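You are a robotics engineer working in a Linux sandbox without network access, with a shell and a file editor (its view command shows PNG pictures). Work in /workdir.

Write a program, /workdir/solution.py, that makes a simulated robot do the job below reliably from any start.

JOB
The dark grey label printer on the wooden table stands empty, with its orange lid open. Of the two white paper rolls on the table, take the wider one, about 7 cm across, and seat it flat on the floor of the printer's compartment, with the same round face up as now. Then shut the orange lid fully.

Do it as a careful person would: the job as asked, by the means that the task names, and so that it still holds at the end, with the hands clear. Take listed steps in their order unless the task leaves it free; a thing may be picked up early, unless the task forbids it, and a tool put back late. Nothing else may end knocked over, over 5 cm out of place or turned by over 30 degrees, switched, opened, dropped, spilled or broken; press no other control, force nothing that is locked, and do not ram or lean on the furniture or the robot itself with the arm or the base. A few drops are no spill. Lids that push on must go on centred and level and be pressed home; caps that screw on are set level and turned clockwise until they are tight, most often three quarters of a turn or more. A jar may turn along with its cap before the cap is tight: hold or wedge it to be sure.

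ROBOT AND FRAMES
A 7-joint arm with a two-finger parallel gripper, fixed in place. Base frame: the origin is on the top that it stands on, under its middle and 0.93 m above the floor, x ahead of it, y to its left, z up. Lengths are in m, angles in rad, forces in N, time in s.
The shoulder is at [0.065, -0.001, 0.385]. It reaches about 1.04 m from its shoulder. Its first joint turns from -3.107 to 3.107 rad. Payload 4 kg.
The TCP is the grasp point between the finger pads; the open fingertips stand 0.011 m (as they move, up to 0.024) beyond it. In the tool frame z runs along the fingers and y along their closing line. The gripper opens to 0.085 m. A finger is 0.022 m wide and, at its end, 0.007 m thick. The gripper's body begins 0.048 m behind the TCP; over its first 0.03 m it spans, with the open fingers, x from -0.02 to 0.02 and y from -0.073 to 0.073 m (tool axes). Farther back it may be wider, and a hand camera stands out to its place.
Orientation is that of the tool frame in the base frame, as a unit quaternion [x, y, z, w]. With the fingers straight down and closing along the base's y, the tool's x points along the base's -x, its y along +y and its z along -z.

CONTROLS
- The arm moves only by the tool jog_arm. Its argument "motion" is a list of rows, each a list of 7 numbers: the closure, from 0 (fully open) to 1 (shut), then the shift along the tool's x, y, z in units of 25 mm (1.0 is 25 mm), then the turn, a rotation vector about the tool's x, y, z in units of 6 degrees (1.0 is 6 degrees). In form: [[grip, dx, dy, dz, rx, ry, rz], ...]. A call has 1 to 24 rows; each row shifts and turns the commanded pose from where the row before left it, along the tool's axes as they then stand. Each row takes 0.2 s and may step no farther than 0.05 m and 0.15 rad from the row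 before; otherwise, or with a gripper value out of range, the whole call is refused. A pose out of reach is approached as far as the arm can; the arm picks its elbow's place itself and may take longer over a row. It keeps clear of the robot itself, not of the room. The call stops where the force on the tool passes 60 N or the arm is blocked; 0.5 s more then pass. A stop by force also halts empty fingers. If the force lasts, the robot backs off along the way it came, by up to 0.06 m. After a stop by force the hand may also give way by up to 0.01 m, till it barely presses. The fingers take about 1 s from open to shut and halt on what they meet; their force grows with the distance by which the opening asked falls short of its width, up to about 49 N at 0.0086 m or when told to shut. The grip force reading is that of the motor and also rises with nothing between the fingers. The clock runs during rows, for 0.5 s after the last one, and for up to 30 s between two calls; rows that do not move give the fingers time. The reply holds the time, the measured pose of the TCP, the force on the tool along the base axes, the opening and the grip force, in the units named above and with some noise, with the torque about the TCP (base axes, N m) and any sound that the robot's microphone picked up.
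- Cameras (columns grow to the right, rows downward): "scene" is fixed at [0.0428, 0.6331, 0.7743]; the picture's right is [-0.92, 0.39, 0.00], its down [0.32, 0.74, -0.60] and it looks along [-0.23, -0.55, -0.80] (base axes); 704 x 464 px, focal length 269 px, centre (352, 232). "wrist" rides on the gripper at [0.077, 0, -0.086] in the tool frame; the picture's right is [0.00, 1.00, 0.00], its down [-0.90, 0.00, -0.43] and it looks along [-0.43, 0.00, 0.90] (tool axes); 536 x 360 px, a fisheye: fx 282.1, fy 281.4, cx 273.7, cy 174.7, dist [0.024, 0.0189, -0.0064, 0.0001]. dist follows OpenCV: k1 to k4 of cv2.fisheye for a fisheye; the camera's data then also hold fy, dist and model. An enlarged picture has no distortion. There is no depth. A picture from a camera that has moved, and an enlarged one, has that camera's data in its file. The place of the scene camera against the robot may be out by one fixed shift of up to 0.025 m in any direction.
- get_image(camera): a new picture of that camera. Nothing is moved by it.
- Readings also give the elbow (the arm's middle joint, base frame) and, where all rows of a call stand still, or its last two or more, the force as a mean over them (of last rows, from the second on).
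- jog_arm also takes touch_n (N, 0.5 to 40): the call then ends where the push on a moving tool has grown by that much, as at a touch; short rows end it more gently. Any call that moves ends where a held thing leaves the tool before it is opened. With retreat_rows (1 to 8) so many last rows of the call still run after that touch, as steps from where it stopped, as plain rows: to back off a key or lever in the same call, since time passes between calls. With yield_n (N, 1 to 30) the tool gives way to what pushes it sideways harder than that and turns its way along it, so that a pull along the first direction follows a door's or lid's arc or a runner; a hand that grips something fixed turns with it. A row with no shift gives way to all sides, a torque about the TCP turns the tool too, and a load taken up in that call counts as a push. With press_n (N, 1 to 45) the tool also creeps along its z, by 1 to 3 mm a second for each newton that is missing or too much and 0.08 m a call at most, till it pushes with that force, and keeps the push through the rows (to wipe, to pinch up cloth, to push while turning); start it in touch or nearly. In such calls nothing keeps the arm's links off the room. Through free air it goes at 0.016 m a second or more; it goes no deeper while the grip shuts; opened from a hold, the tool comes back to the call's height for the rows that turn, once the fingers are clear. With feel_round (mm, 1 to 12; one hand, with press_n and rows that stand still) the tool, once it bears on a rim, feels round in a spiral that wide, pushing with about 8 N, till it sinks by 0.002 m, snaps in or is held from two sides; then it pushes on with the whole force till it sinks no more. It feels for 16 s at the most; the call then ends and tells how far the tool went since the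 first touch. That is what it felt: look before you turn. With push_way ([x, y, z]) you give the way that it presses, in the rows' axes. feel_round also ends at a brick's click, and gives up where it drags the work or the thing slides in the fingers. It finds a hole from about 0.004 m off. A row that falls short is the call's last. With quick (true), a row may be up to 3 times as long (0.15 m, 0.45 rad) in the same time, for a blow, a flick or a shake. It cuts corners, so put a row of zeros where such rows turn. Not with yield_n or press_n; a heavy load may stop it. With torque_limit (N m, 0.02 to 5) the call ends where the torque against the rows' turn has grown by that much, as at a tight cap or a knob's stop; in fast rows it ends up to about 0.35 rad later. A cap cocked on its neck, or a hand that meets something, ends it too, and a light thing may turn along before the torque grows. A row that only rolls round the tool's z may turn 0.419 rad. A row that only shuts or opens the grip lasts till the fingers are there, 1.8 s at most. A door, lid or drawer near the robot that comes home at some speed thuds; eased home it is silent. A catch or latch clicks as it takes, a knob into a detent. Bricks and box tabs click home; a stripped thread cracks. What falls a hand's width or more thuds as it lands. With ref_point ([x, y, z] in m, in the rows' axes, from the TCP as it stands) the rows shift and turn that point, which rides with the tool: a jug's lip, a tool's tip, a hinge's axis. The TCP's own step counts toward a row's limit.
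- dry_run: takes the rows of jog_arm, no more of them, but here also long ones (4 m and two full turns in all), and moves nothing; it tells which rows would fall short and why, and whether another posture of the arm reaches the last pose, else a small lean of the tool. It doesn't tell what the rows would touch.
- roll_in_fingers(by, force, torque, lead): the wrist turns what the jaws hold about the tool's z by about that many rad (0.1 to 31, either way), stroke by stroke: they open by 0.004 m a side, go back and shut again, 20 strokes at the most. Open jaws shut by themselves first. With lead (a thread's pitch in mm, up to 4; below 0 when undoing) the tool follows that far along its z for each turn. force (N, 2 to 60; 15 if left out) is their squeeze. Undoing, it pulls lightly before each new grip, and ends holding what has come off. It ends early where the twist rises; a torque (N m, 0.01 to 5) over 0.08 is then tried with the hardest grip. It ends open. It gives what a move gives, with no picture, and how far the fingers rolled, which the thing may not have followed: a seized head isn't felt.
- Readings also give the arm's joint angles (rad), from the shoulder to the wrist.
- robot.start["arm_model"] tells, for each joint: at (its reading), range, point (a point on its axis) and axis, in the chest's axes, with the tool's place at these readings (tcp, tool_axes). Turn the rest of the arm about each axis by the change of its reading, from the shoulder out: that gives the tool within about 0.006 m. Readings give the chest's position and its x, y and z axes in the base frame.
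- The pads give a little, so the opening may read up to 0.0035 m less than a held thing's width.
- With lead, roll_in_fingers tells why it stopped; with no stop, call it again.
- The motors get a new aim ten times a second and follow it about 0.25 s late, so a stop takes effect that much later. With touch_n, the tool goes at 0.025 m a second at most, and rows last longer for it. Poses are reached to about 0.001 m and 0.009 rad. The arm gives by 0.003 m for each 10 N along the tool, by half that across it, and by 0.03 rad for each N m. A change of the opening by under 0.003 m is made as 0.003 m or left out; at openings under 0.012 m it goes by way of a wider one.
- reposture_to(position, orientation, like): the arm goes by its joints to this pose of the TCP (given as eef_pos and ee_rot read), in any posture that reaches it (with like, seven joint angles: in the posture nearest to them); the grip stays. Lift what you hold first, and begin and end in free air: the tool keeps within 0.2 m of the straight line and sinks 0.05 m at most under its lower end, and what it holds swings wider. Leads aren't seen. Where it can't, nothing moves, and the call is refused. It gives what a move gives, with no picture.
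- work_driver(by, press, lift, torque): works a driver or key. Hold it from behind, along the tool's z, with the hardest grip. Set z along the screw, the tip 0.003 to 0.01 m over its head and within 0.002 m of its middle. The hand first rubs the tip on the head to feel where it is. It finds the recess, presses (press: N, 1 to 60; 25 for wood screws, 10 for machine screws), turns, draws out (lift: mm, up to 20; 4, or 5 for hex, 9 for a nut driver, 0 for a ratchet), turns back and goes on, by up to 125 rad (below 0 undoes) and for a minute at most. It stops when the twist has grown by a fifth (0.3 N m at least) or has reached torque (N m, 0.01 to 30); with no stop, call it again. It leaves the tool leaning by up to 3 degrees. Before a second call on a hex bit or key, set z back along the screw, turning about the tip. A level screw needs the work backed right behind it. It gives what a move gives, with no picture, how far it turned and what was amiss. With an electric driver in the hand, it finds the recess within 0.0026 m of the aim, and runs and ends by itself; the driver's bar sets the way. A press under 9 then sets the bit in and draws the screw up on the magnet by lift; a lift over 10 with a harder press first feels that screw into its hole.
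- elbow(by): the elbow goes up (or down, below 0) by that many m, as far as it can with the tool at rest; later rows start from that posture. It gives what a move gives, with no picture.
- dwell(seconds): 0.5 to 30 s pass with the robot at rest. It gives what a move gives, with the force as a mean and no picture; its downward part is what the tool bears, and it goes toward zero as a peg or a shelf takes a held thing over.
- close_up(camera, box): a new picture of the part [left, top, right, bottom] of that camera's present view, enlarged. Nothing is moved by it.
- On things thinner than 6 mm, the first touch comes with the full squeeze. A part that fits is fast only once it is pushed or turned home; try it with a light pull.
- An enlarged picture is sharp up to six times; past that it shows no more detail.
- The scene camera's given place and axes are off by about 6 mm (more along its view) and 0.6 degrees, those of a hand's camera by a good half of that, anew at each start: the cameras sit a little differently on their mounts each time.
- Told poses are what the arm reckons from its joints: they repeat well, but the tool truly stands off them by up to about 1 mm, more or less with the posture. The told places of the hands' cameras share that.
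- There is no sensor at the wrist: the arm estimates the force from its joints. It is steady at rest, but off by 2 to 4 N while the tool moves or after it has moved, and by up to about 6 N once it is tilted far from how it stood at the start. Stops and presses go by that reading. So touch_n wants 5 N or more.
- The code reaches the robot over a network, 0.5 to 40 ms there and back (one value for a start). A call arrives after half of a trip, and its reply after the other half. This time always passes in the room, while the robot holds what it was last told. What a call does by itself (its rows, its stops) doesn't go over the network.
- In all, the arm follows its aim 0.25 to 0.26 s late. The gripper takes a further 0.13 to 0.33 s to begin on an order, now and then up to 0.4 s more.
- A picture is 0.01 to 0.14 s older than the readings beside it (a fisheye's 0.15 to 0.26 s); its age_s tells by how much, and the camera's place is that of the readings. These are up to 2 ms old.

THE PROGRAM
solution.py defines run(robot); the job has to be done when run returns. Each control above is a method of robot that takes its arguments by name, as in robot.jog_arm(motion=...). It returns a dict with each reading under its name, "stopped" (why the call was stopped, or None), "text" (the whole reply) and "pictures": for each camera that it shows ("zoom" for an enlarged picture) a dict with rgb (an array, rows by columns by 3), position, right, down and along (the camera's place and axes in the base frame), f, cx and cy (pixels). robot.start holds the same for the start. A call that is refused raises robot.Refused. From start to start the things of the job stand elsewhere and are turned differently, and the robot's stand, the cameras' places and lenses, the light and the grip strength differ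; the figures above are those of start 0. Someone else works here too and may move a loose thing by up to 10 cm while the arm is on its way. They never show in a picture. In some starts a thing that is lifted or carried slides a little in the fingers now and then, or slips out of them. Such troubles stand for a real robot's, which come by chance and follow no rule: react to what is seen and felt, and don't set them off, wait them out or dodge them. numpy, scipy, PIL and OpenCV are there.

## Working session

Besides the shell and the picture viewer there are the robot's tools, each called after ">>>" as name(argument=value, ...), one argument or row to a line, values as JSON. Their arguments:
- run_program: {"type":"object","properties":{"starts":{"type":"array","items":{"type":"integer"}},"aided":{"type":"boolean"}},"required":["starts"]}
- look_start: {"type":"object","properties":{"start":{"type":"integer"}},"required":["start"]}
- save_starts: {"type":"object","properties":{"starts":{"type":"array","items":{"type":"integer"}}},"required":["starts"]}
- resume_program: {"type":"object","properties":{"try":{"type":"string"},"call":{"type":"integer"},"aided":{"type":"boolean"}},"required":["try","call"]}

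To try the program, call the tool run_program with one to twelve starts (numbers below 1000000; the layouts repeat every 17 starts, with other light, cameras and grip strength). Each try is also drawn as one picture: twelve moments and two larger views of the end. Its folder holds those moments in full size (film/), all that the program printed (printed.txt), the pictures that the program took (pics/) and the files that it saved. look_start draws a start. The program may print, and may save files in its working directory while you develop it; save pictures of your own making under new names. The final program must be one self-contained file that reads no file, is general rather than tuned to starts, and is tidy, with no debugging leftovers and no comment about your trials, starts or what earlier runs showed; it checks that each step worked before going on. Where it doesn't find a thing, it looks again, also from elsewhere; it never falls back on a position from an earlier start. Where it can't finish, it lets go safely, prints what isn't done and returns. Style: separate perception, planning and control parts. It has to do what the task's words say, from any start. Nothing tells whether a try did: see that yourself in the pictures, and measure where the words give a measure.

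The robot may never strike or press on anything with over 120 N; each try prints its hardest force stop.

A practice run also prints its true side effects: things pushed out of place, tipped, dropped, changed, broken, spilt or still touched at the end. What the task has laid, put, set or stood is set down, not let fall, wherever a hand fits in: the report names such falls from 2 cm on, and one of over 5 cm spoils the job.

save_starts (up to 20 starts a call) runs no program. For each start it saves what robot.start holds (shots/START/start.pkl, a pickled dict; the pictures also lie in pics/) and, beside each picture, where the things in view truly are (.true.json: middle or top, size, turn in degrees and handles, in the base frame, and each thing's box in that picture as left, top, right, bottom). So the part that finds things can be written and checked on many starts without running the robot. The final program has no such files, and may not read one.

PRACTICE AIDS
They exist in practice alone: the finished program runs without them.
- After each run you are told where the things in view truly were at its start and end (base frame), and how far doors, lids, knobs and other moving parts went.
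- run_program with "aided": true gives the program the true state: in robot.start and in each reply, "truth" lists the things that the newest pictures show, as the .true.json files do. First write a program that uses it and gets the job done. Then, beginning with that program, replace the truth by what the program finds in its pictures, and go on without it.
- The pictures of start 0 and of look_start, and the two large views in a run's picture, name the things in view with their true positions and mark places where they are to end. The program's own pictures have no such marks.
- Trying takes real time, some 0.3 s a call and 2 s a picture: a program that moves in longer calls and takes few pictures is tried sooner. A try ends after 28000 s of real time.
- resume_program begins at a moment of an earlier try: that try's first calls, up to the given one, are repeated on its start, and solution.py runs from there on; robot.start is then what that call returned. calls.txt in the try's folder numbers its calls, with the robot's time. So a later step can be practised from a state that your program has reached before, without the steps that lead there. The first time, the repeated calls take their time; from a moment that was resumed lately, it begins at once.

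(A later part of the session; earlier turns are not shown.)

View /workdir/dev/m_scene0.png

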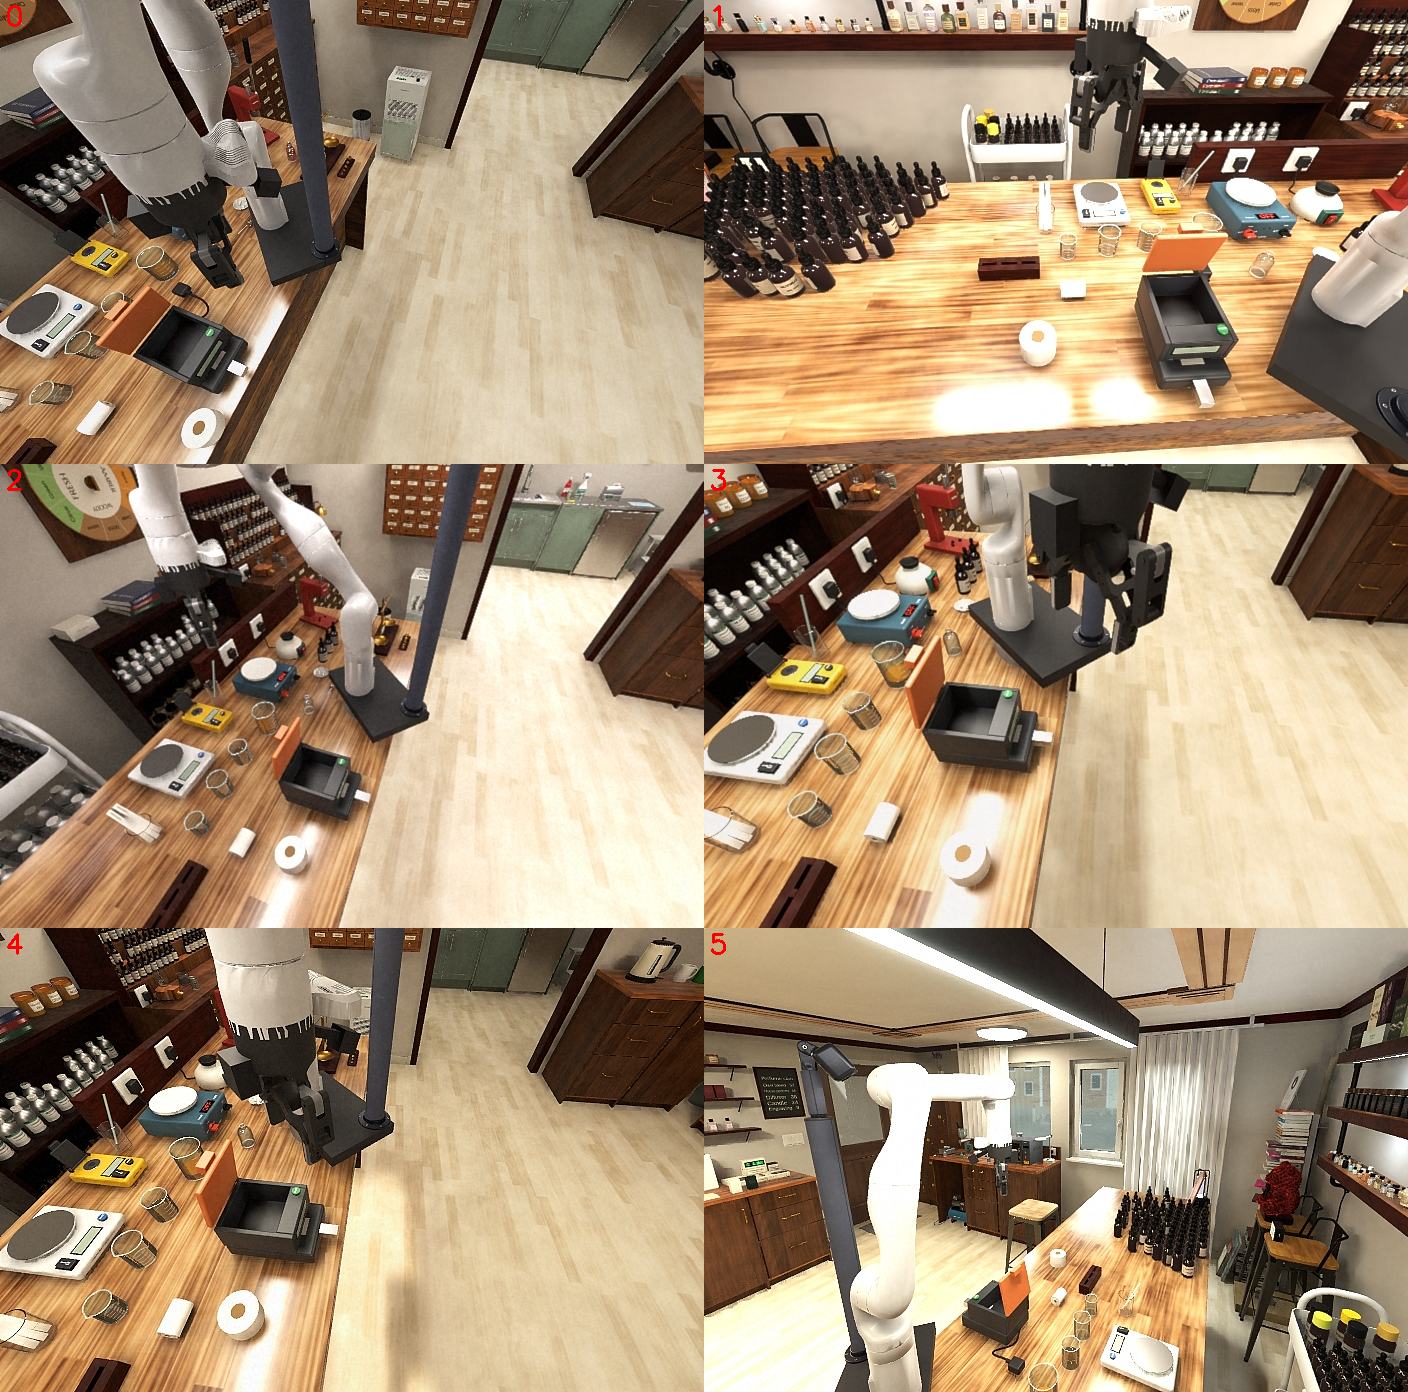

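View /workdir/dev/m_scene1.png

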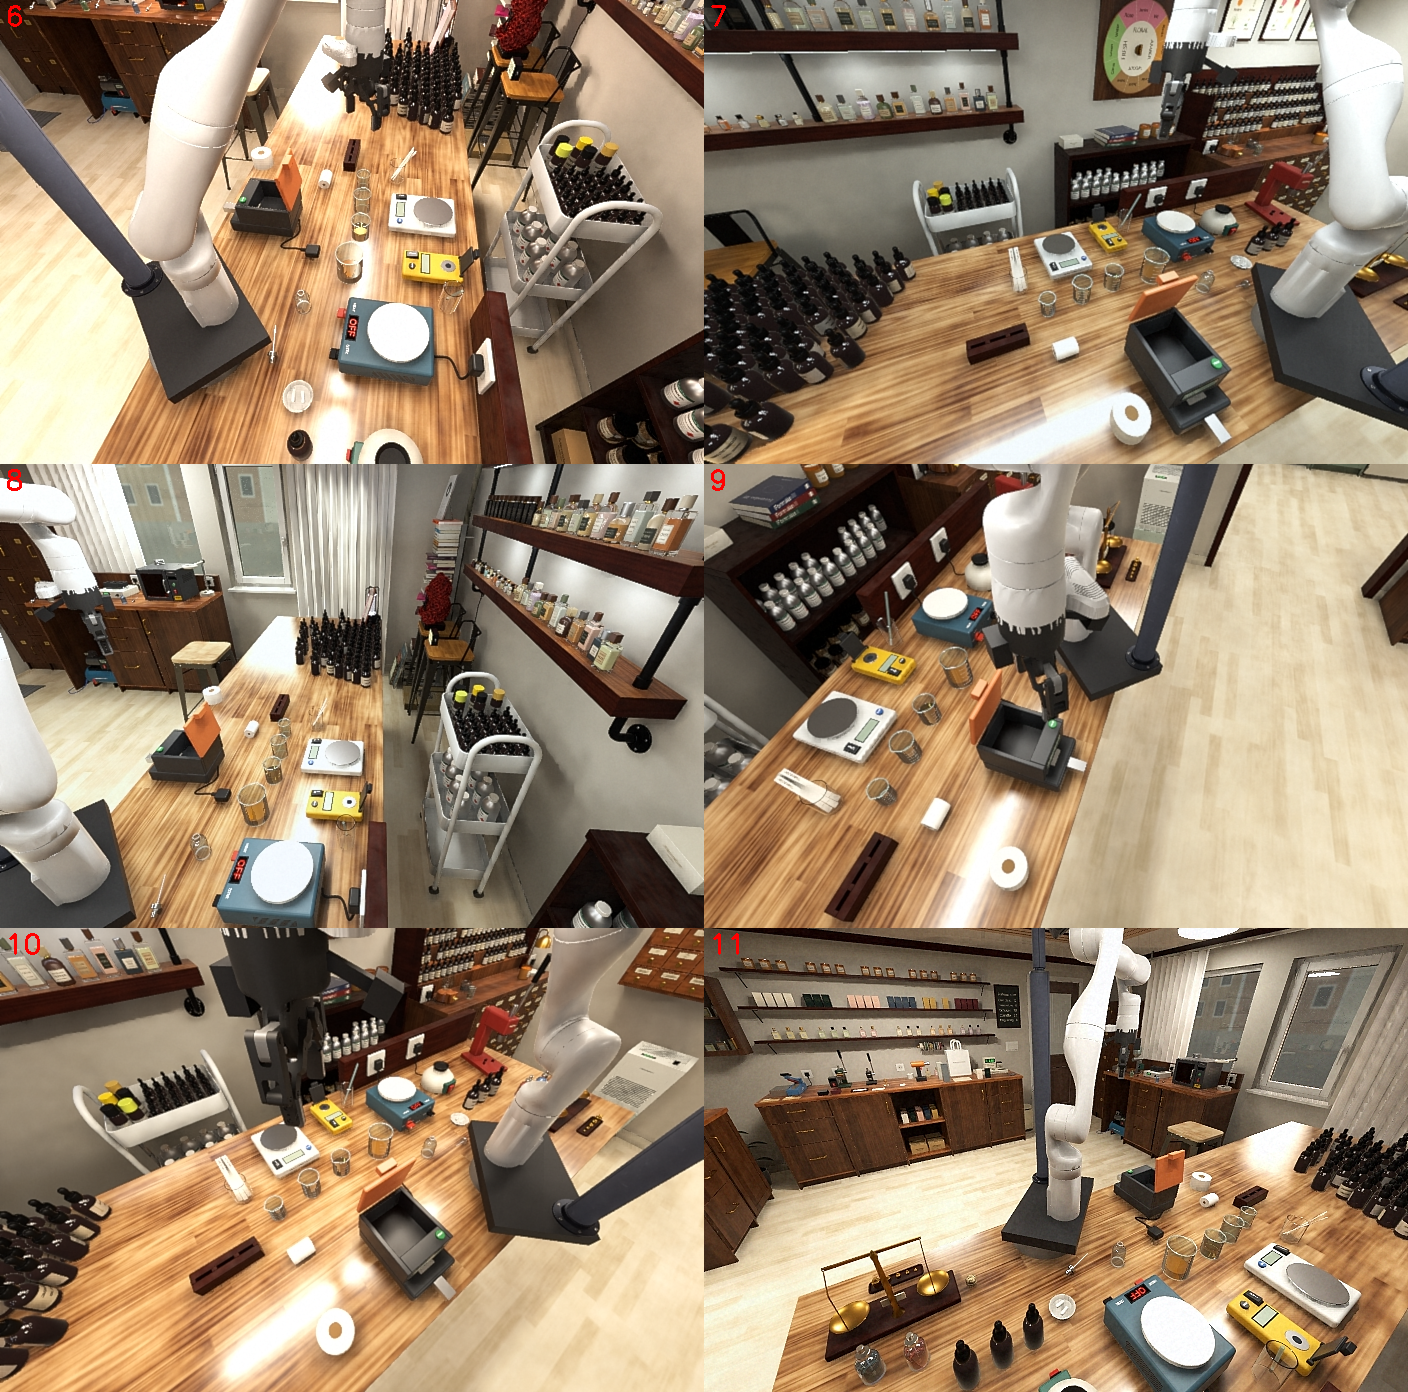

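View /workdir/dev/m_scene2.png

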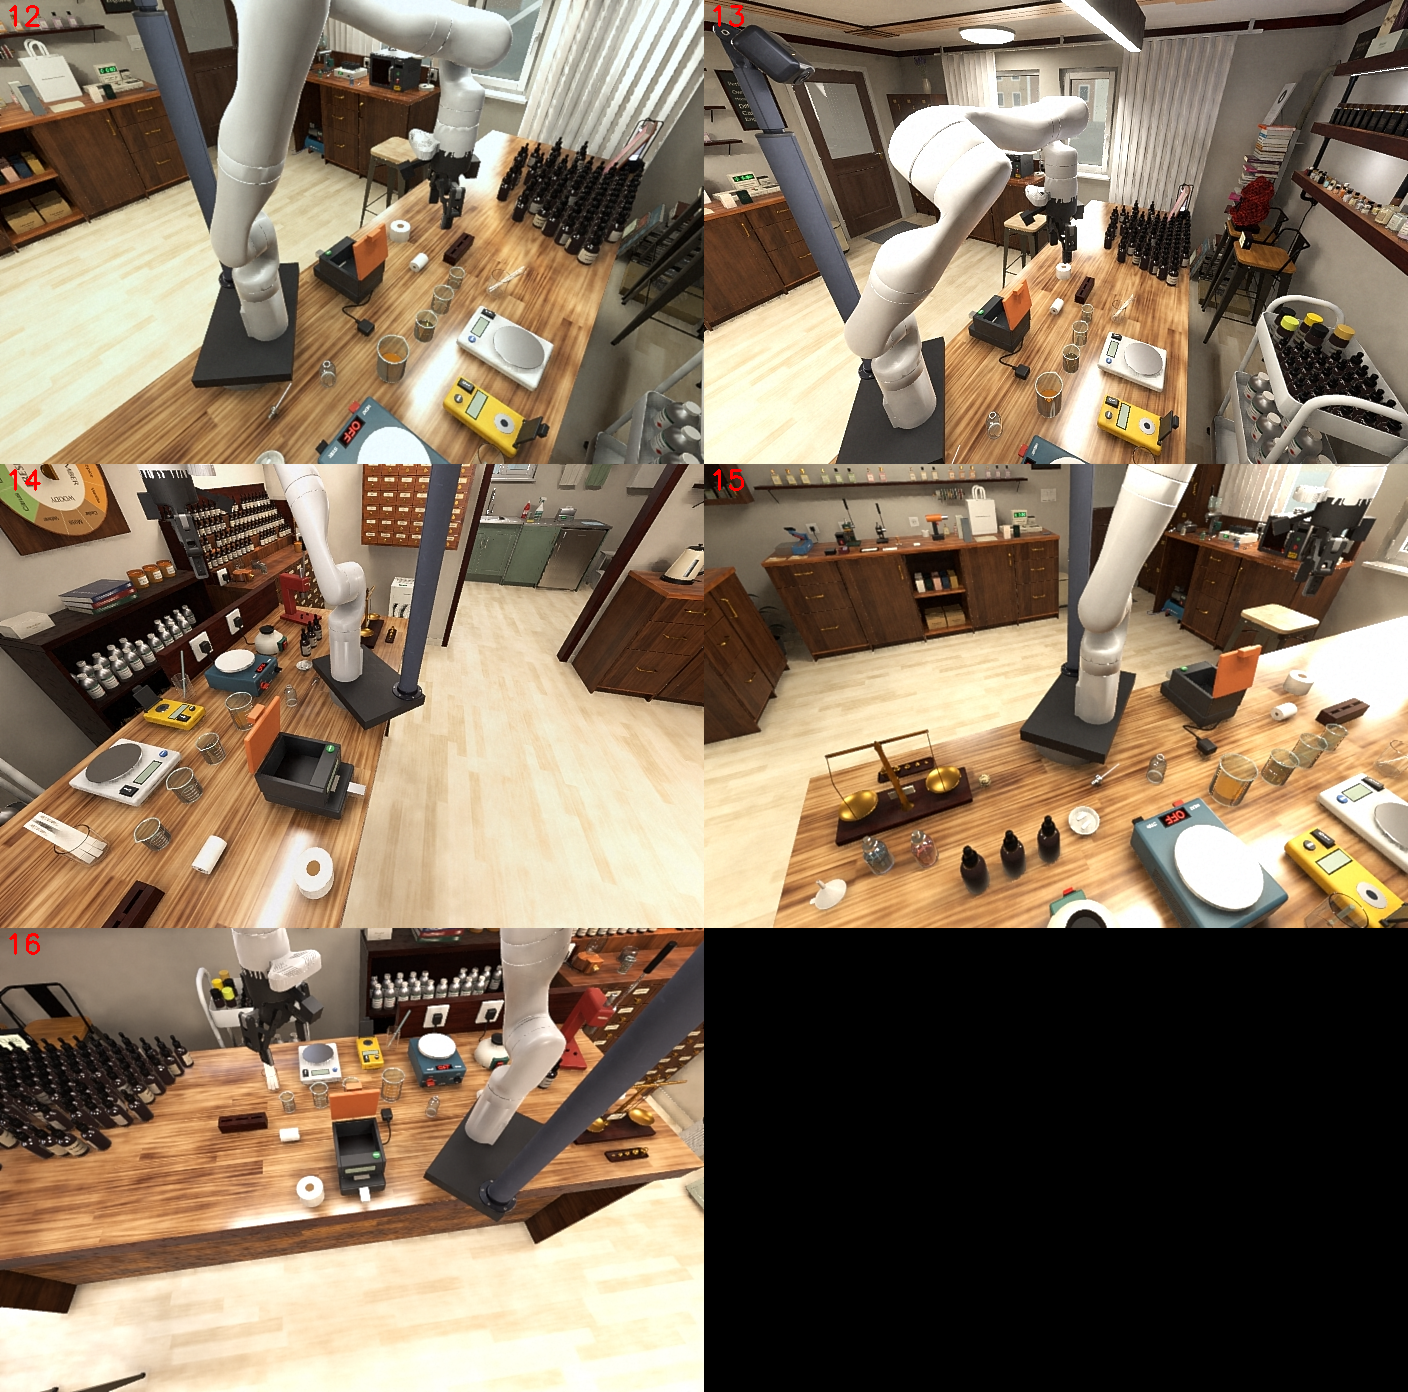

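```bash
cd /workdir; python3 -c "
import json,pickle,numpy as np
for s in range(17):
    d=pickle.load(open(f'shots/{s}/start.pkl','rb'))
    T={}
    for c in ['scene','wrist']:
        for t in json.load(open(f'shots/{s}/pics/000_{c}.true.json'))['things']:
            T.setdefault(t['name'],t).setdefault('seen','');T[t['name']]['seen']+=c[0]
    print(s,d['eef_pos'],d['ee_rot'],d['chest position'],d['pictures']['scene']['position'],d['pictures']['scene']['f'])
    for n,t in T.items():
        print('   ',n,{k:v for k,v in t.items() if k not in('name','box','moves')})
"
```

```text
0 [0.1274, 0.3541, 0.4562] [0.0, 1.0, 0.001, 0.0] [-0.0001, 0.0, 0.3846] [0.0428 0.6331 0.7743] 269.3
    label roll {'centre': [0.353, 0.464, 0.026], 'size': [0.072, 0.072, 0.052], 'yaw': 103.0, 'tilt': 0, 'foot_top_z': [0.0, 0.052], 'seen': 'sw'}
    label printer roll well {'top': [0.361, 0.276, 0.05], 'size': [0.1, 0.1], 'yaw': -135.0, 'seen': 'sw'}
    label printer lid {'centre': [0.403, 0.234, 0.182], 'handles': [[0.407, 0.229, 0.238]], 'axis': [0.71, 0.71, 0.0], 'pivot': [0.408, 0.228, 0.118], 'now': 79.8, 'shut_open': [0.0, 100.0], 'seen': 'sw'}
    label printer print button {'centre': [0.281, 0.298, 0.121], 'handles': [[0.281, 0.298, 0.124]], 'axis': [0.0, 0.0, -1.0], 'now': -0.0, 'shut_open': [0.0, 0.003], 'seen': 'sw'}
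1 [0.4803, 0.2544, 0.406] [-0.002, 1.0, 0.0, 0.001] [0.0, 0.0001, 0.3847] [0.235  0.6327 0.6184] 315.9
    label roll {'centre': [0.471, 0.424, 0.026], 'size': [0.072, 0.072, 0.052], 'yaw': 82.0, 'tilt': 0, 'foot_top_z': [0.0, 0.052], 'seen': 'sw'}
    label printer roll well {'top': [0.29, 0.205, 0.05], 'size': [0.1, 0.1], 'yaw': -135.0, 'seen': 'sw'}
    label printer lid {'centre': [0.332, 0.163, 0.182], 'handles': [[0.336, 0.159, 0.238]], 'axis': [0.71, 0.71, 0.0], 'pivot': [0.337, 0.158, 0.118], 'now': 79.8, 'shut_open': [0.0, 100.0], 'seen': 'sw'}
    till roll {'centre': [0.509, 0.269, 0.02], 'size': [0.057, 0.039, 0.039], 'yaw': -135.0, 'tilt': 0, 'foot_top_z': [0.0, 0.039], 'seen': 'sw'}
    label printer print button {'centre': [0.211, 0.228, 0.121], 'handles': [[0.211, 0.228, 0.124]], 'axis': [0.0, 0.0, -1.0], 'now': -0.0, 'shut_open': [0.0, 0.003], 'seen': 'sw'}
    glass beaker {'centre': [0.601, 0.177, 0.03], 'size': [0.046, 0.044, 0.06], 'yaw': -135.0, 'tilt': 0, 'foot_top_z': [0.0, 0.06], 'seen': 'ssswww'}
    label printer {'centre': [0.255, 0.24, 0.058], 'size': [0.13, 0.23, 0.115], 'yaw': -135.0, 'tilt': 0, 'foot_top_z': [0.0, 0.115], 'seen': 'sw'}
    blotter strip {'centre': [0.722, 0.119, 0.071], 'size': [0.011, 0.001, 0.135], 'yaw': -138.0, 'tilt': 24, 'foot_top_z': [0.009, 0.134], 'seen': 'ssswww'}
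    blotter stand {'centre': [0.665, 0.325, 0.02], 'size': [0.15, 0.044, 0.04], 'yaw': -135.0, 'tilt': 0, 'foot_top_z': [0.0, 0.04], 'seen': 'sw'}
2 [0.4434, 0.0405, 0.4559] [0.0, 1.0, 0.0, 0.0] [-0.0002, -0.0001, 0.3848] [0.3902 0.6302 0.7775] 280.8
    label roll {'centre': [0.441, 0.389, 0.026], 'size': [0.072, 0.072, 0.052], 'yaw': -151.0, 'tilt': 0, 'foot_top_z': [0.0, 0.052], 'seen': 'sw'}
    label printer roll well {'top': [0.325, 0.24, 0.05], 'size': [0.1, 0.1], 'yaw': -135.0, 'seen': 'sw'}
    label printer lid {'centre': [0.368, 0.198, 0.182], 'handles': [[0.372, 0.194, 0.238]], 'axis': [0.71, 0.71, 0.0], 'pivot': [0.373, 0.193, 0.118], 'now': 79.8, 'shut_open': [0.0, 100.0], 'seen': 'sw'}
    glass beaker {'centre': [0.495, 0.042, 0.036], 'size': [0.056, 0.053, 0.072], 'yaw': -125.0, 'tilt': 0, 'foot_top_z': [0.0, 0.072], 'seen': 'sw'}
    mixing beaker {'centre': [0.389, -0.049, 0.048], 'size': [0.074, 0.07, 0.095], 'yaw': -135.0, 'tilt': 0, 'foot_top_z': [0.0, 0.095], 'seen': 'sw'}
    label printer plug {'centre': [0.339, 0.057, 0.022], 'size': [0.036, 0.04, 0.043], 'yaw': -134.0, 'tilt': 1, 'foot_top_z': [0.0, 0.043], 'seen': 'sw'}
    label printer print button {'centre': [0.246, 0.263, 0.121], 'handles': [[0.246, 0.263, 0.124]], 'axis': [0.0, 0.0, -1.0], 'now': -0.0, 'shut_open': [0.0, 0.003], 'seen': 'sw'}
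3 [0.2032, 0.4344, 0.4113] [0.0, 1.0, 0.0, 0.0] [-0.0001, 0.0001, 0.3848] [0.3875 0.6335 0.6162] 338.9
    label roll {'centre': [0.418, 0.415, 0.026], 'size': [0.072, 0.072, 0.052], 'yaw': 147.0, 'tilt': 0, 'foot_top_z': [0.0, 0.052], 'seen': 'sw'}
    label printer roll well {'top': [0.29, 0.205, 0.05], 'size': [0.1, 0.1], 'yaw': -135.0, 'seen': 'sw'}
    label printer lid {'centre': [0.332, 0.163, 0.182], 'handles': [[0.336, 0.159, 0.238]], 'axis': [0.71, 0.71, 0.0], 'pivot': [0.337, 0.158, 0.118], 'now': 79.8, 'shut_open': [0.0, 100.0], 'seen': 'sw'}
    label printer print button {'centre': [0.211, 0.228, 0.121], 'handles': [[0.211, 0.228, 0.124]], 'axis': [0.0, 0.0, -1.0], 'now': -0.0, 'shut_open': [0.0, 0.003], 'seen': 'sw'}
    label printer {'centre': [0.255, 0.24, 0.058], 'size': [0.13, 0.23, 0.115], 'yaw': -135.0, 'tilt': 0, 'foot_top_z': [0.0, 0.115], 'seen': 'sw'}
4 [0.2719, 0.3637, 0.3701] [-0.001, 1.0, 0.0, 0.0] [0.0, -0.0, 0.385] [0.3871 0.6335 0.6164] 293.7
    label roll {'centre': [0.445, 0.378, 0.026], 'size': [0.072, 0.072, 0.052], 'yaw': 131.0, 'tilt': 0, 'foot_top_z': [0.0, 0.052], 'seen': 'sw'}
    label printer roll well {'top': [0.325, 0.24, 0.05], 'size': [0.1, 0.1], 'yaw': -135.0, 'seen': 'sw'}
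    label printer lid {'centre': [0.368, 0.198, 0.182], 'handles': [[0.372, 0.194, 0.238]], 'axis': [0.71, 0.71, 0.0], 'pivot': [0.373, 0.193, 0.118], 'now': 79.8, 'shut_open': [0.0, 100.0], 'seen': 'sw'}
    label printer print button {'centre': [0.246, 0.263, 0.121], 'handles': [[0.246, 0.263, 0.124]], 'axis': [0.0, 0.0, -1.0], 'now': -0.0, 'shut_open': [0.0, 0.003], 'seen': 'sw'}
    label printer {'centre': [0.29, 0.276, 0.058], 'size': [0.13, 0.23, 0.115], 'yaw': -135.0, 'tilt': 0, 'foot_top_z': [0.0, 0.115], 'seen': 'sw'}
    label printer cord {'centre': [0.319, 0.141, 0.015], 'corners': [[0.317, 0.078, 0.032], [0.374, 0.192, 0.025], [0.374, 0.192, 0.025], [0.281, 0.128, 0.018]], 'top_z': 0.032, 'seen': 'sw'}
    till roll {'centre': [0.544, 0.304, 0.02], 'size': [0.057, 0.039, 0.039], 'yaw': -135.0, 'tilt': 0, 'foot_top_z': [0.0, 0.039], 'seen': 'sw'}
5 [0.3516, 0.2963, 0.4789] [0.0, 1.0, 0.0, 0.0] [0.0001, 0.0002, 0.3846] [ 0.2292 -0.6215  0.7915] 300.5
    label roll {'centre': [0.618, 0.542, 0.026], 'size': [0.072, 0.072, 0.052], 'yaw': 107.0, 'tilt': 0, 'foot_top_z': [0.0, 0.052], 'seen': 'sw'}
    label printer roll well {'top': [0.325, 0.24, 0.05], 'size': [0.1, 0.1], 'yaw': -135.0, 'seen': 'sw'}
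    label printer lid {'centre': [0.368, 0.198, 0.182], 'handles': [[0.372, 0.194, 0.238]], 'axis': [0.71, 0.71, 0.0], 'pivot': [0.373, 0.193, 0.118], 'now': 79.8, 'shut_open': [0.0, 100.0], 'seen': 'sw'}
    label printer print button {'centre': [0.246, 0.263, 0.121], 'handles': [[0.246, 0.263, 0.124]], 'axis': [0.0, 0.0, -1.0], 'now': -0.0, 'shut_open': [0.0, 0.003], 'seen': 'sw'}
    label printer {'centre': [0.29, 0.276, 0.058], 'size': [0.13, 0.23, 0.115], 'yaw': -135.0, 'tilt': 0, 'foot_top_z': [0.0, 0.115], 'seen': 'sw'}
6 [0.5115, 0.067, 0.3797] [0.0, 1.0, 0.0, 0.0] [0.0, 0.0001, 0.3848] [ 0.0621 -0.4837  0.7759] 342.0
    label roll {'centre': [0.42, 0.529, 0.026], 'size': [0.072, 0.072, 0.052], 'yaw': -134.0, 'tilt': 0, 'foot_top_z': [0.0, 0.052], 'seen': 'sw'}
    label printer lid {'centre': [0.368, 0.198, 0.182], 'handles': [[0.372, 0.194, 0.238]], 'axis': [0.71, 0.71, 0.0], 'pivot': [0.373, 0.193, 0.118], 'now': 79.8, 'shut_open': [0.0, 100.0], 'seen': 'sw'}
    glass beaker {'centre': [0.495, 0.043, 0.036], 'size': [0.056, 0.053, 0.072], 'yaw': -125.0, 'tilt': 0, 'foot_top_z': [0.0, 0.072], 'seen': 'ssswww'}
    balance tare button {'centre': [0.607, -0.004, 0.038], 'handles': [[0.607, -0.004, 0.041]], 'axis': [0.0, 0.0, -1.0], 'now': -0.0, 'shut_open': [0.0, 0.003], 'seen': 'sw'}
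    mixing beaker {'centre': [0.389, -0.049, 0.048], 'size': [0.074, 0.07, 0.095], 'yaw': -135.0, 'tilt': 0, 'foot_top_z': [0.0, 0.095], 'seen': 'sw'}
    balance power switch {'centre': [0.683, 0.073, 0.037], 'handles': [[0.689, 0.067, 0.043]], 'axis': [0.71, 0.71, 0.0], 'pivot': [0.683, 0.072, 0.035], 'now': -10.0, 'shut_open': [-10.0, 10.0], 'seen': 'sw'}
    refractometer power switch {'centre': [0.548, -0.121, 0.041], 'handles': [[0.554, -0.127, 0.047]], 'axis': [0.71, 0.71, 0.0], 'pivot': [0.549, -0.122, 0.039], 'now': -10.0, 'shut_open': [-10.0, 10.0], 'seen': 'sw'}
    label printer plug {'centre': [0.339, 0.057, 0.022], 'size': [0.036, 0.04, 0.043], 'yaw': -134.0, 'tilt': 1, 'foot_top_z': [0.0, 0.043], 'seen': 'sw'}
    refractometer read button {'centre': [0.52, -0.15, 0.042], 'handles': [[0.52, -0.15, 0.045]], 'axis': [0.0, 0.0, -1.0], 'now': -0.0, 'shut_open': [0.0, 0.003], 'seen': 'sw'}
    blotter strip {'centre': [0.757, 0.155, 0.071], 'size': [0.011, 0.001, 0.135], 'yaw': -138.0, 'tilt': 24, 'foot_top_z': [0.009, 0.134], 'seen': 'ssswww'}
    balance {'centre': [0.693, -0.014, 0.021], 'size': [0.15, 0.2, 0.042], 'yaw': -135.0, 'tilt': 0, 'foot_top_z': [0.0, 0.042], 'seen': 'sw'}
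    label printer print button {'centre': [0.246, 0.263, 0.121], 'handles': [[0.246, 0.263, 0.124]], 'axis': [0.0, 0.0, -1.0], 'now': -0.0, 'shut_open': [0.0, 0.003], 'seen': 'sw'}
7 [0.4495, -0.0038, 0.4735] [0.0, 1.0, 0.0, 0.0] [-0.0, 0.0, 0.3847] [0.4104 0.6274 0.6208] 253.8
    label roll {'centre': [0.372, 0.386, 0.026], 'size': [0.072, 0.072, 0.052], 'yaw': -77.0, 'tilt': 0, 'foot_top_z': [0.0, 0.052], 'seen': 'sw'}
    label printer roll well {'top': [0.325, 0.24, 0.05], 'size': [0.1, 0.1], 'yaw': -135.0, 'seen': 'sw'}
    label printer lid {'centre': [0.368, 0.198, 0.182], 'handles': [[0.372, 0.194, 0.238]], 'axis': [0.71, 0.71, 0.0], 'pivot': [0.373, 0.193, 0.118], 'now': 79.8, 'shut_open': [0.0, 100.0], 'seen': 'sw'}
    mixing beaker {'centre': [0.389, -0.049, 0.048], 'size': [0.074, 0.07, 0.095], 'yaw': -135.0, 'tilt': 0, 'foot_top_z': [0.0, 0.095], 'seen': 'sw'}
    glass beaker {'centre': [0.495, 0.043, 0.036], 'size': [0.056, 0.053, 0.072], 'yaw': -125.0, 'tilt': 0, 'foot_top_z': [0.0, 0.072], 'seen': 'sw'}
8 [0.2626, 0.3801, 0.4408] [0.0, 1.0, 0.0, 0.0] [0.0, 0.0001, 0.3849] [ 0.2371 -0.6303  0.7826] 315.7
    label roll {'centre': [0.552, 0.66, 0.026], 'size': [0.072, 0.072, 0.052], 'yaw': 168.0, 'tilt': 0, 'foot_top_z': [0.0, 0.052], 'seen': 'sw'}
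    label printer roll well {'top': [0.361, 0.276, 0.05], 'size': [0.1, 0.1], 'yaw': -135.0, 'seen': 'sw'}
    label printer lid {'centre': [0.403, 0.233, 0.182], 'handles': [[0.407, 0.229, 0.238]], 'axis': [0.71, 0.71, 0.0], 'pivot': [0.408, 0.228, 0.118], 'now': 79.8, 'shut_open': [0.0, 100.0], 'seen': 'sw'}
    label printer print button {'centre': [0.281, 0.298, 0.121], 'handles': [[0.281, 0.298, 0.124]], 'axis': [0.0, 0.0, -1.0], 'now': -0.0, 'shut_open': [0.0, 0.003], 'seen': 'sw'}
    label printer {'centre': [0.325, 0.311, 0.058], 'size': [0.13, 0.23, 0.115], 'yaw': -135.0, 'tilt': 0, 'foot_top_z': [0.0, 0.115], 'seen': 'sw'}
9 [0.3093, 0.3486, 0.3914] [0.0, 1.0, -0.001, 0.0] [-0.0001, 0.0, 0.3847] [0.3922 0.634  0.7739] 347.2
    label roll {'centre': [0.438, 0.474, 0.026], 'size': [0.072, 0.072, 0.052], 'yaw': -44.0, 'tilt': 0, 'foot_top_z': [0.0, 0.052], 'seen': 'sw'}
    label printer roll well {'top': [0.325, 0.24, 0.05], 'size': [0.1, 0.1], 'yaw': -135.0, 'seen': 'sw'}
    label printer lid {'centre': [0.368, 0.198, 0.182], 'handles': [[0.372, 0.194, 0.238]], 'axis': [0.71, 0.71, 0.0], 'pivot': [0.373, 0.193, 0.118], 'now': 79.8, 'shut_open': [0.0, 100.0], 'seen': 'sw'}
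    label printer print button {'centre': [0.246, 0.263, 0.121], 'handles': [[0.246, 0.263, 0.124]], 'axis': [0.0, 0.0, -1.0], 'now': -0.0, 'shut_open': [0.0, 0.003], 'seen': 'sw'}
    label printer {'centre': [0.29, 0.276, 0.058], 'size': [0.13, 0.23, 0.115], 'yaw': -135.0, 'tilt': 0, 'foot_top_z': [0.0, 0.115], 'seen': 'sw'}
    label printer cord {'centre': [0.319, 0.141, 0.015], 'corners': [[0.317, 0.078, 0.032], [0.374, 0.192, 0.025], [0.374, 0.192, 0.025], [0.281, 0.128, 0.018]], 'top_z': 0.032, 'seen': 'sw'}
    till roll {'centre': [0.544, 0.304, 0.02], 'size': [0.057, 0.039, 0.039], 'yaw': -135.0, 'tilt': 0, 'foot_top_z': [0.0, 0.039], 'seen': 'sw'}
10 [0.4793, 0.2555, 0.4396] [0.0, 1.0, 0.0, 0.001] [0.0, -0.0001, 0.3847] [0.4029 0.4809 0.615 ] 246.1
    label roll {'centre': [0.431, 0.448, 0.026], 'size': [0.072, 0.072, 0.052], 'yaw': -88.0, 'tilt': 0, 'foot_top_z': [0.0, 0.052], 'seen': 'sw'}
    label printer roll well {'top': [0.325, 0.24, 0.05], 'size': [0.1, 0.1], 'yaw': -135.0, 'seen': 'sw'}
    label printer lid {'centre': [0.368, 0.198, 0.182], 'handles': [[0.372, 0.194, 0.238]], 'axis': [0.71, 0.71, 0.0], 'pivot': [0.373, 0.193, 0.118], 'now': 79.8, 'shut_open': [0.0, 100.0], 'seen': 'sw'}
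    label printer print button {'centre': [0.246, 0.263, 0.121], 'handles': [[0.246, 0.263, 0.124]], 'axis': [0.0, 0.0, -1.0], 'now': -0.0, 'shut_open': [0.0, 0.003], 'seen': 'sw'}
    till roll {'centre': [0.544, 0.304, 0.02], 'size': [0.057, 0.039, 0.039], 'yaw': -135.0, 'tilt': 0, 'foot_top_z': [0.0, 0.039], 'seen': 'sw'}
    label printer {'centre': [0.29, 0.276, 0.058], 'size': [0.13, 0.23, 0.115], 'yaw': -135.0, 'tilt': 0, 'foot_top_z': [0.0, 0.115], 'seen': 'sw'}
    glass beaker {'centre': [0.566, 0.127, 0.036], 'size': [0.056, 0.053, 0.072], 'yaw': -145.0, 'tilt': 0, 'foot_top_z': [0.0, 0.072], 'seen': 'ssww'}
11 [0.1735, 0.4257, 0.4405] [0.0, 1.0, 0.0, 0.0] [0.0, -0.0003, 0.3848] [ 0.213  -0.6236  0.6245] 271.8
    label roll {'centre': [0.534, 0.424, 0.026], 'size': [0.072, 0.072, 0.052], 'yaw': -172.0, 'tilt': 0, 'foot_top_z': [0.0, 0.052], 'seen': 'sw'}
    label printer roll well {'top': [0.325, 0.24, 0.05], 'size': [0.1, 0.1], 'yaw': -135.0, 'seen': 'sw'}
    label printer lid {'centre': [0.368, 0.198, 0.182], 'handles': [[0.372, 0.194, 0.238]], 'axis': [0.71, 0.71, 0.0], 'pivot': [0.373, 0.193, 0.118], 'now': 79.8, 'shut_open': [0.0, 100.0], 'seen': 'sw'}
    label printer print button {'centre': [0.246, 0.263, 0.121], 'handles': [[0.246, 0.263, 0.124]], 'axis': [0.0, 0.0, -1.0], 'now': -0.0, 'shut_open': [0.0, 0.003], 'seen': 'sw'}
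    label printer {'centre': [0.29, 0.276, 0.058], 'size': [0.13, 0.23, 0.115], 'yaw': -135.0, 'tilt': 0, 'foot_top_z': [0.0, 0.115], 'seen': 'sw'}
12 [0.4513, 0.045, 0.3883] [0.0, 1.0, 0.0, 0.0] [0.0001, -0.0001, 0.3848] [ 0.2221 -0.4759  0.7799] 326.7
    label roll {'centre': [0.475, 0.43, 0.026], 'size': [0.072, 0.072, 0.052], 'yaw': 136.0, 'tilt': 0, 'foot_top_z': [0.0, 0.052], 'seen': 'sw'}
    label printer roll well {'top': [0.29, 0.205, 0.05], 'size': [0.1, 0.1], 'yaw': -135.0, 'seen': 'sw'}
    label printer lid {'centre': [0.332, 0.163, 0.182], 'handles': [[0.336, 0.159, 0.238]], 'axis': [0.71, 0.71, 0.0], 'pivot': [0.337, 0.158, 0.118], 'now': 79.8, 'shut_open': [0.0, 100.0], 'seen': 'sw'}
    glass beaker {'centre': [0.46, 0.007, 0.036], 'size': [0.056, 0.053, 0.072], 'yaw': -125.0, 'tilt': 0, 'foot_top_z': [0.0, 0.072], 'seen': 'ssswww'}
    balance tare button {'centre': [0.571, -0.039, 0.038], 'handles': [[0.571, -0.039, 0.041]], 'axis': [0.0, 0.0, -1.0], 'now': -0.0, 'shut_open': [0.0, 0.003], 'seen': 'sw'}
    mixing beaker {'centre': [0.354, -0.085, 0.048], 'size': [0.074, 0.07, 0.095], 'yaw': -135.0, 'tilt': 0, 'foot_top_z': [0.0, 0.095], 'seen': 'sw'}
    label printer plug {'centre': [0.303, 0.022, 0.022], 'size': [0.036, 0.04, 0.043], 'yaw': -134.0, 'tilt': 1, 'foot_top_z': [0.0, 0.043], 'seen': 'sw'}
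    balance power switch {'centre': [0.647, 0.037, 0.037], 'handles': [[0.653, 0.031, 0.043]], 'axis': [0.71, 0.71, 0.0], 'pivot': [0.648, 0.037, 0.035], 'now': -10.0, 'shut_open': [-10.0, 10.0], 'seen': 'sw'}
    label printer print button {'centre': [0.211, 0.228, 0.121], 'handles': [[0.211, 0.228, 0.124]], 'axis': [0.0, 0.0, -1.0], 'now': -0.0, 'shut_open': [0.0, 0.003], 'seen': 'sw'}
    refractometer power switch {'centre': [0.513, -0.157, 0.041], 'handles': [[0.519, -0.162, 0.047]], 'axis': [0.71, 0.71, 0.0], 'pivot': [0.513, -0.157, 0.039], 'now': -10.0, 'shut_open': [-10.0, 10.0], 'seen': 'sw'}
    label printer cord {'centre': [0.284, 0.106, 0.015], 'corners': [[0.282, 0.043, 0.032], [0.339, 0.156, 0.025], [0.339, 0.156, 0.025], [0.245, 0.093, 0.018]], 'top_z': 0.032, 'seen': 'sw'}
    refractometer read button {'centre': [0.485, -0.185, 0.042], 'handles': [[0.485, -0.185, 0.045]], 'axis': [0.0, 0.0, -1.0], 'now': -0.0, 'shut_open': [0.0, 0.003], 'seen': 'sw'}
    blotter strip {'centre': [0.722, 0.119, 0.071], 'size': [0.011, 0.001, 0.135], 'yaw': -138.0, 'tilt': 24, 'foot_top_z': [0.009, 0.134], 'seen': 'sw'}
    label printer {'centre': [0.255, 0.24, 0.058], 'size': [0.13, 0.23, 0.115], 'yaw': -135.0, 'tilt': 0, 'foot_top_z': [0.0, 0.115], 'seen': 'sw'}
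13 [0.4571, 0.0548, 0.4466] [0.001, 1.0, 0.0, 0.001] [0.0, 0.0, 0.3847] [ 0.23   -0.4744  0.7851] 267.5
    label roll {'centre': [0.659, 0.518, 0.026], 'size': [0.072, 0.072, 0.052], 'yaw': 138.0, 'tilt': 0, 'foot_top_z': [0.0, 0.052], 'seen': 'sw'}
    label printer roll well {'top': [0.325, 0.24, 0.05], 'size': [0.1, 0.1], 'yaw': -135.0, 'seen': 'sw'}
    label printer lid {'centre': [0.368, 0.198, 0.182], 'handles': [[0.372, 0.194, 0.238]], 'axis': [0.71, 0.71, 0.0], 'pivot': [0.373, 0.193, 0.118], 'now': 79.8, 'shut_open': [0.0, 100.0], 'seen': 'sw'}
    glass beaker {'centre': [0.495, 0.043, 0.036], 'size': [0.056, 0.053, 0.072], 'yaw': -125.0, 'tilt': 0, 'foot_top_z': [0.0, 0.072], 'seen': 'ssww'}
    mixing beaker {'centre': [0.389, -0.049, 0.048], 'size': [0.074, 0.07, 0.095], 'yaw': -135.0, 'tilt': 0, 'foot_top_z': [0.0, 0.095], 'seen': 'sw'}
    label printer plug {'centre': [0.339, 0.057, 0.022], 'size': [0.036, 0.04, 0.043], 'yaw': -134.0, 'tilt': 1, 'foot_top_z': [0.0, 0.043], 'seen': 'sw'}
    balance tare button {'centre': [0.607, -0.004, 0.038], 'handles': [[0.607, -0.004, 0.041]], 'axis': [0.0, 0.0, -1.0], 'now': -0.0, 'shut_open': [0.0, 0.003], 'seen': 'sw'}
    label printer print button {'centre': [0.246, 0.263, 0.121], 'handles': [[0.246, 0.263, 0.124]], 'axis': [0.0, 0.0, -1.0], 'now': -0.0, 'shut_open': [0.0, 0.003], 'seen': 'sw'}
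14 [0.3746, -0.0376, 0.4601] [0.0, 1.0, 0.0, 0.001] [0.0001, -0.0001, 0.3849] [0.3882 0.6297 0.619 ] 270.2
    label roll {'centre': [0.375, 0.442, 0.026], 'size': [0.072, 0.072, 0.052], 'yaw': -155.0, 'tilt': 0, 'foot_top_z': [0.0, 0.052], 'seen': 'sw'}
    label printer roll well {'top': [0.325, 0.24, 0.05], 'size': [0.1, 0.1], 'yaw': -135.0, 'seen': 'sw'}
    label printer lid {'centre': [0.368, 0.198, 0.182], 'handles': [[0.372, 0.194, 0.238]], 'axis': [0.71, 0.71, 0.0], 'pivot': [0.373, 0.193, 0.118], 'now': 79.8, 'shut_open': [0.0, 100.0], 'seen': 'sw'}
    mixing beaker {'centre': [0.389, -0.049, 0.048], 'size': [0.074, 0.07, 0.095], 'yaw': -135.0, 'tilt': 0, 'foot_top_z': [0.0, 0.095], 'seen': 'sw'}
    label printer plug {'centre': [0.339, 0.057, 0.022], 'size': [0.036, 0.04, 0.043], 'yaw': -134.0, 'tilt': 1, 'foot_top_z': [0.0, 0.043], 'seen': 'sw'}
    stirrer heat dial {'centre': [0.294, -0.152, 0.038], 'handles': [[0.289, -0.148, 0.038]], 'axis': [0.71, -0.71, 0.0], 'pivot': [0.301, -0.159, 0.038], 'now': 0.0, 'shut_open': [0.0, 180.0], 'seen': 'sw'}
15 [0.4218, 0.1841, 0.4129] [0.0, 1.0, 0.001, 0.001] [-0.0001, -0.0002, 0.3848] [ 0.2108 -0.6273  0.6203] 318.6
    label roll {'centre': [0.606, 0.477, 0.026], 'size': [0.072, 0.072, 0.052], 'yaw': 91.0, 'tilt': 0, 'foot_top_z': [0.0, 0.052], 'seen': 'sw'}
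    label printer roll well {'top': [0.325, 0.24, 0.05], 'size': [0.1, 0.1], 'yaw': -135.0, 'seen': 'sw'}
    label printer lid {'centre': [0.368, 0.198, 0.182], 'handles': [[0.372, 0.194, 0.238]], 'axis': [0.71, 0.71, 0.0], 'pivot': [0.373, 0.193, 0.118], 'now': 79.8, 'shut_open': [0.0, 100.0], 'seen': 'sw'}
    label printer print button {'centre': [0.246, 0.263, 0.121], 'handles': [[0.246, 0.263, 0.124]], 'axis': [0.0, 0.0, -1.0], 'now': -0.0, 'shut_open': [0.0, 0.003], 'seen': 'sw'}
    label printer {'centre': [0.29, 0.276, 0.058], 'size': [0.13, 0.23, 0.115], 'yaw': -135.0, 'tilt': 0, 'foot_top_z': [0.0, 0.115], 'seen': 'sw'}
    label printer plug {'centre': [0.339, 0.057, 0.022], 'size': [0.036, 0.04, 0.043], 'yaw': -134.0, 'tilt': 1, 'foot_top_z': [0.0, 0.043], 'seen': 'sw'}
    glass beaker {'centre': [0.566, 0.127, 0.036], 'size': [0.056, 0.053, 0.072], 'yaw': -145.0, 'tilt': 0, 'foot_top_z': [0.0, 0.072], 'seen': 'ssswww'}
    label printer cord {'centre': [0.319, 0.141, 0.015], 'corners': [[0.317, 0.078, 0.032], [0.374, 0.192, 0.025], [0.374, 0.192, 0.025], [0.281, 0.128, 0.018]], 'top_z': 0.032, 'seen': 'sw'}
    till roll {'centre': [0.544, 0.304, 0.02], 'size': [0.057, 0.039, 0.039], 'yaw': -135.0, 'tilt': 0, 'foot_top_z': [0.0, 0.039], 'seen': 'sw'}
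    mixing beaker {'centre': [0.389, -0.049, 0.048], 'size': [0.074, 0.07, 0.095], 'yaw': -135.0, 'tilt': 0, 'foot_top_z': [0.0, 0.095], 'seen': 'sw'}
16 [0.4308, 0.3314, 0.4124] [0.0, 1.0, 0.0, 0.0] [0.0, 0.0001, 0.3848] [0.0598 0.6367 0.773 ] 291.1
    label roll {'centre': [0.354, 0.418, 0.026], 'size': [0.072, 0.072, 0.052], 'yaw': 43.0, 'tilt': 0, 'foot_top_z': [0.0, 0.052], 'seen': 'sw'}
    label printer roll well {'top': [0.325, 0.24, 0.05], 'size': [0.1, 0.1], 'yaw': -135.0, 'seen': 'sw'}
    label printer lid {'centre': [0.368, 0.198, 0.182], 'handles': [[0.372, 0.194, 0.238]], 'axis': [0.71, 0.71, 0.0], 'pivot': [0.373, 0.193, 0.118], 'now': 79.8, 'shut_open': [0.0, 100.0], 'seen': 'sw'}
    label printer print button {'centre': [0.246, 0.263, 0.121], 'handles': [[0.246, 0.263, 0.124]], 'axis': [0.0, 0.0, -1.0], 'now': -0.0, 'shut_open': [0.0, 0.003], 'seen': 'sw'}
    label printer {'centre': [0.29, 0.276, 0.058], 'size': [0.13, 0.23, 0.115], 'yaw': -135.0, 'tilt': 0, 'foot_top_z': [0.0, 0.115], 'seen': 'sw'}
    till roll {'centre': [0.544, 0.304, 0.02], 'size': [0.057, 0.039, 0.039], 'yaw': -135.0, 'tilt': 0, 'foot_top_z': [0.0, 0.039], 'seen': 'sw'}
```

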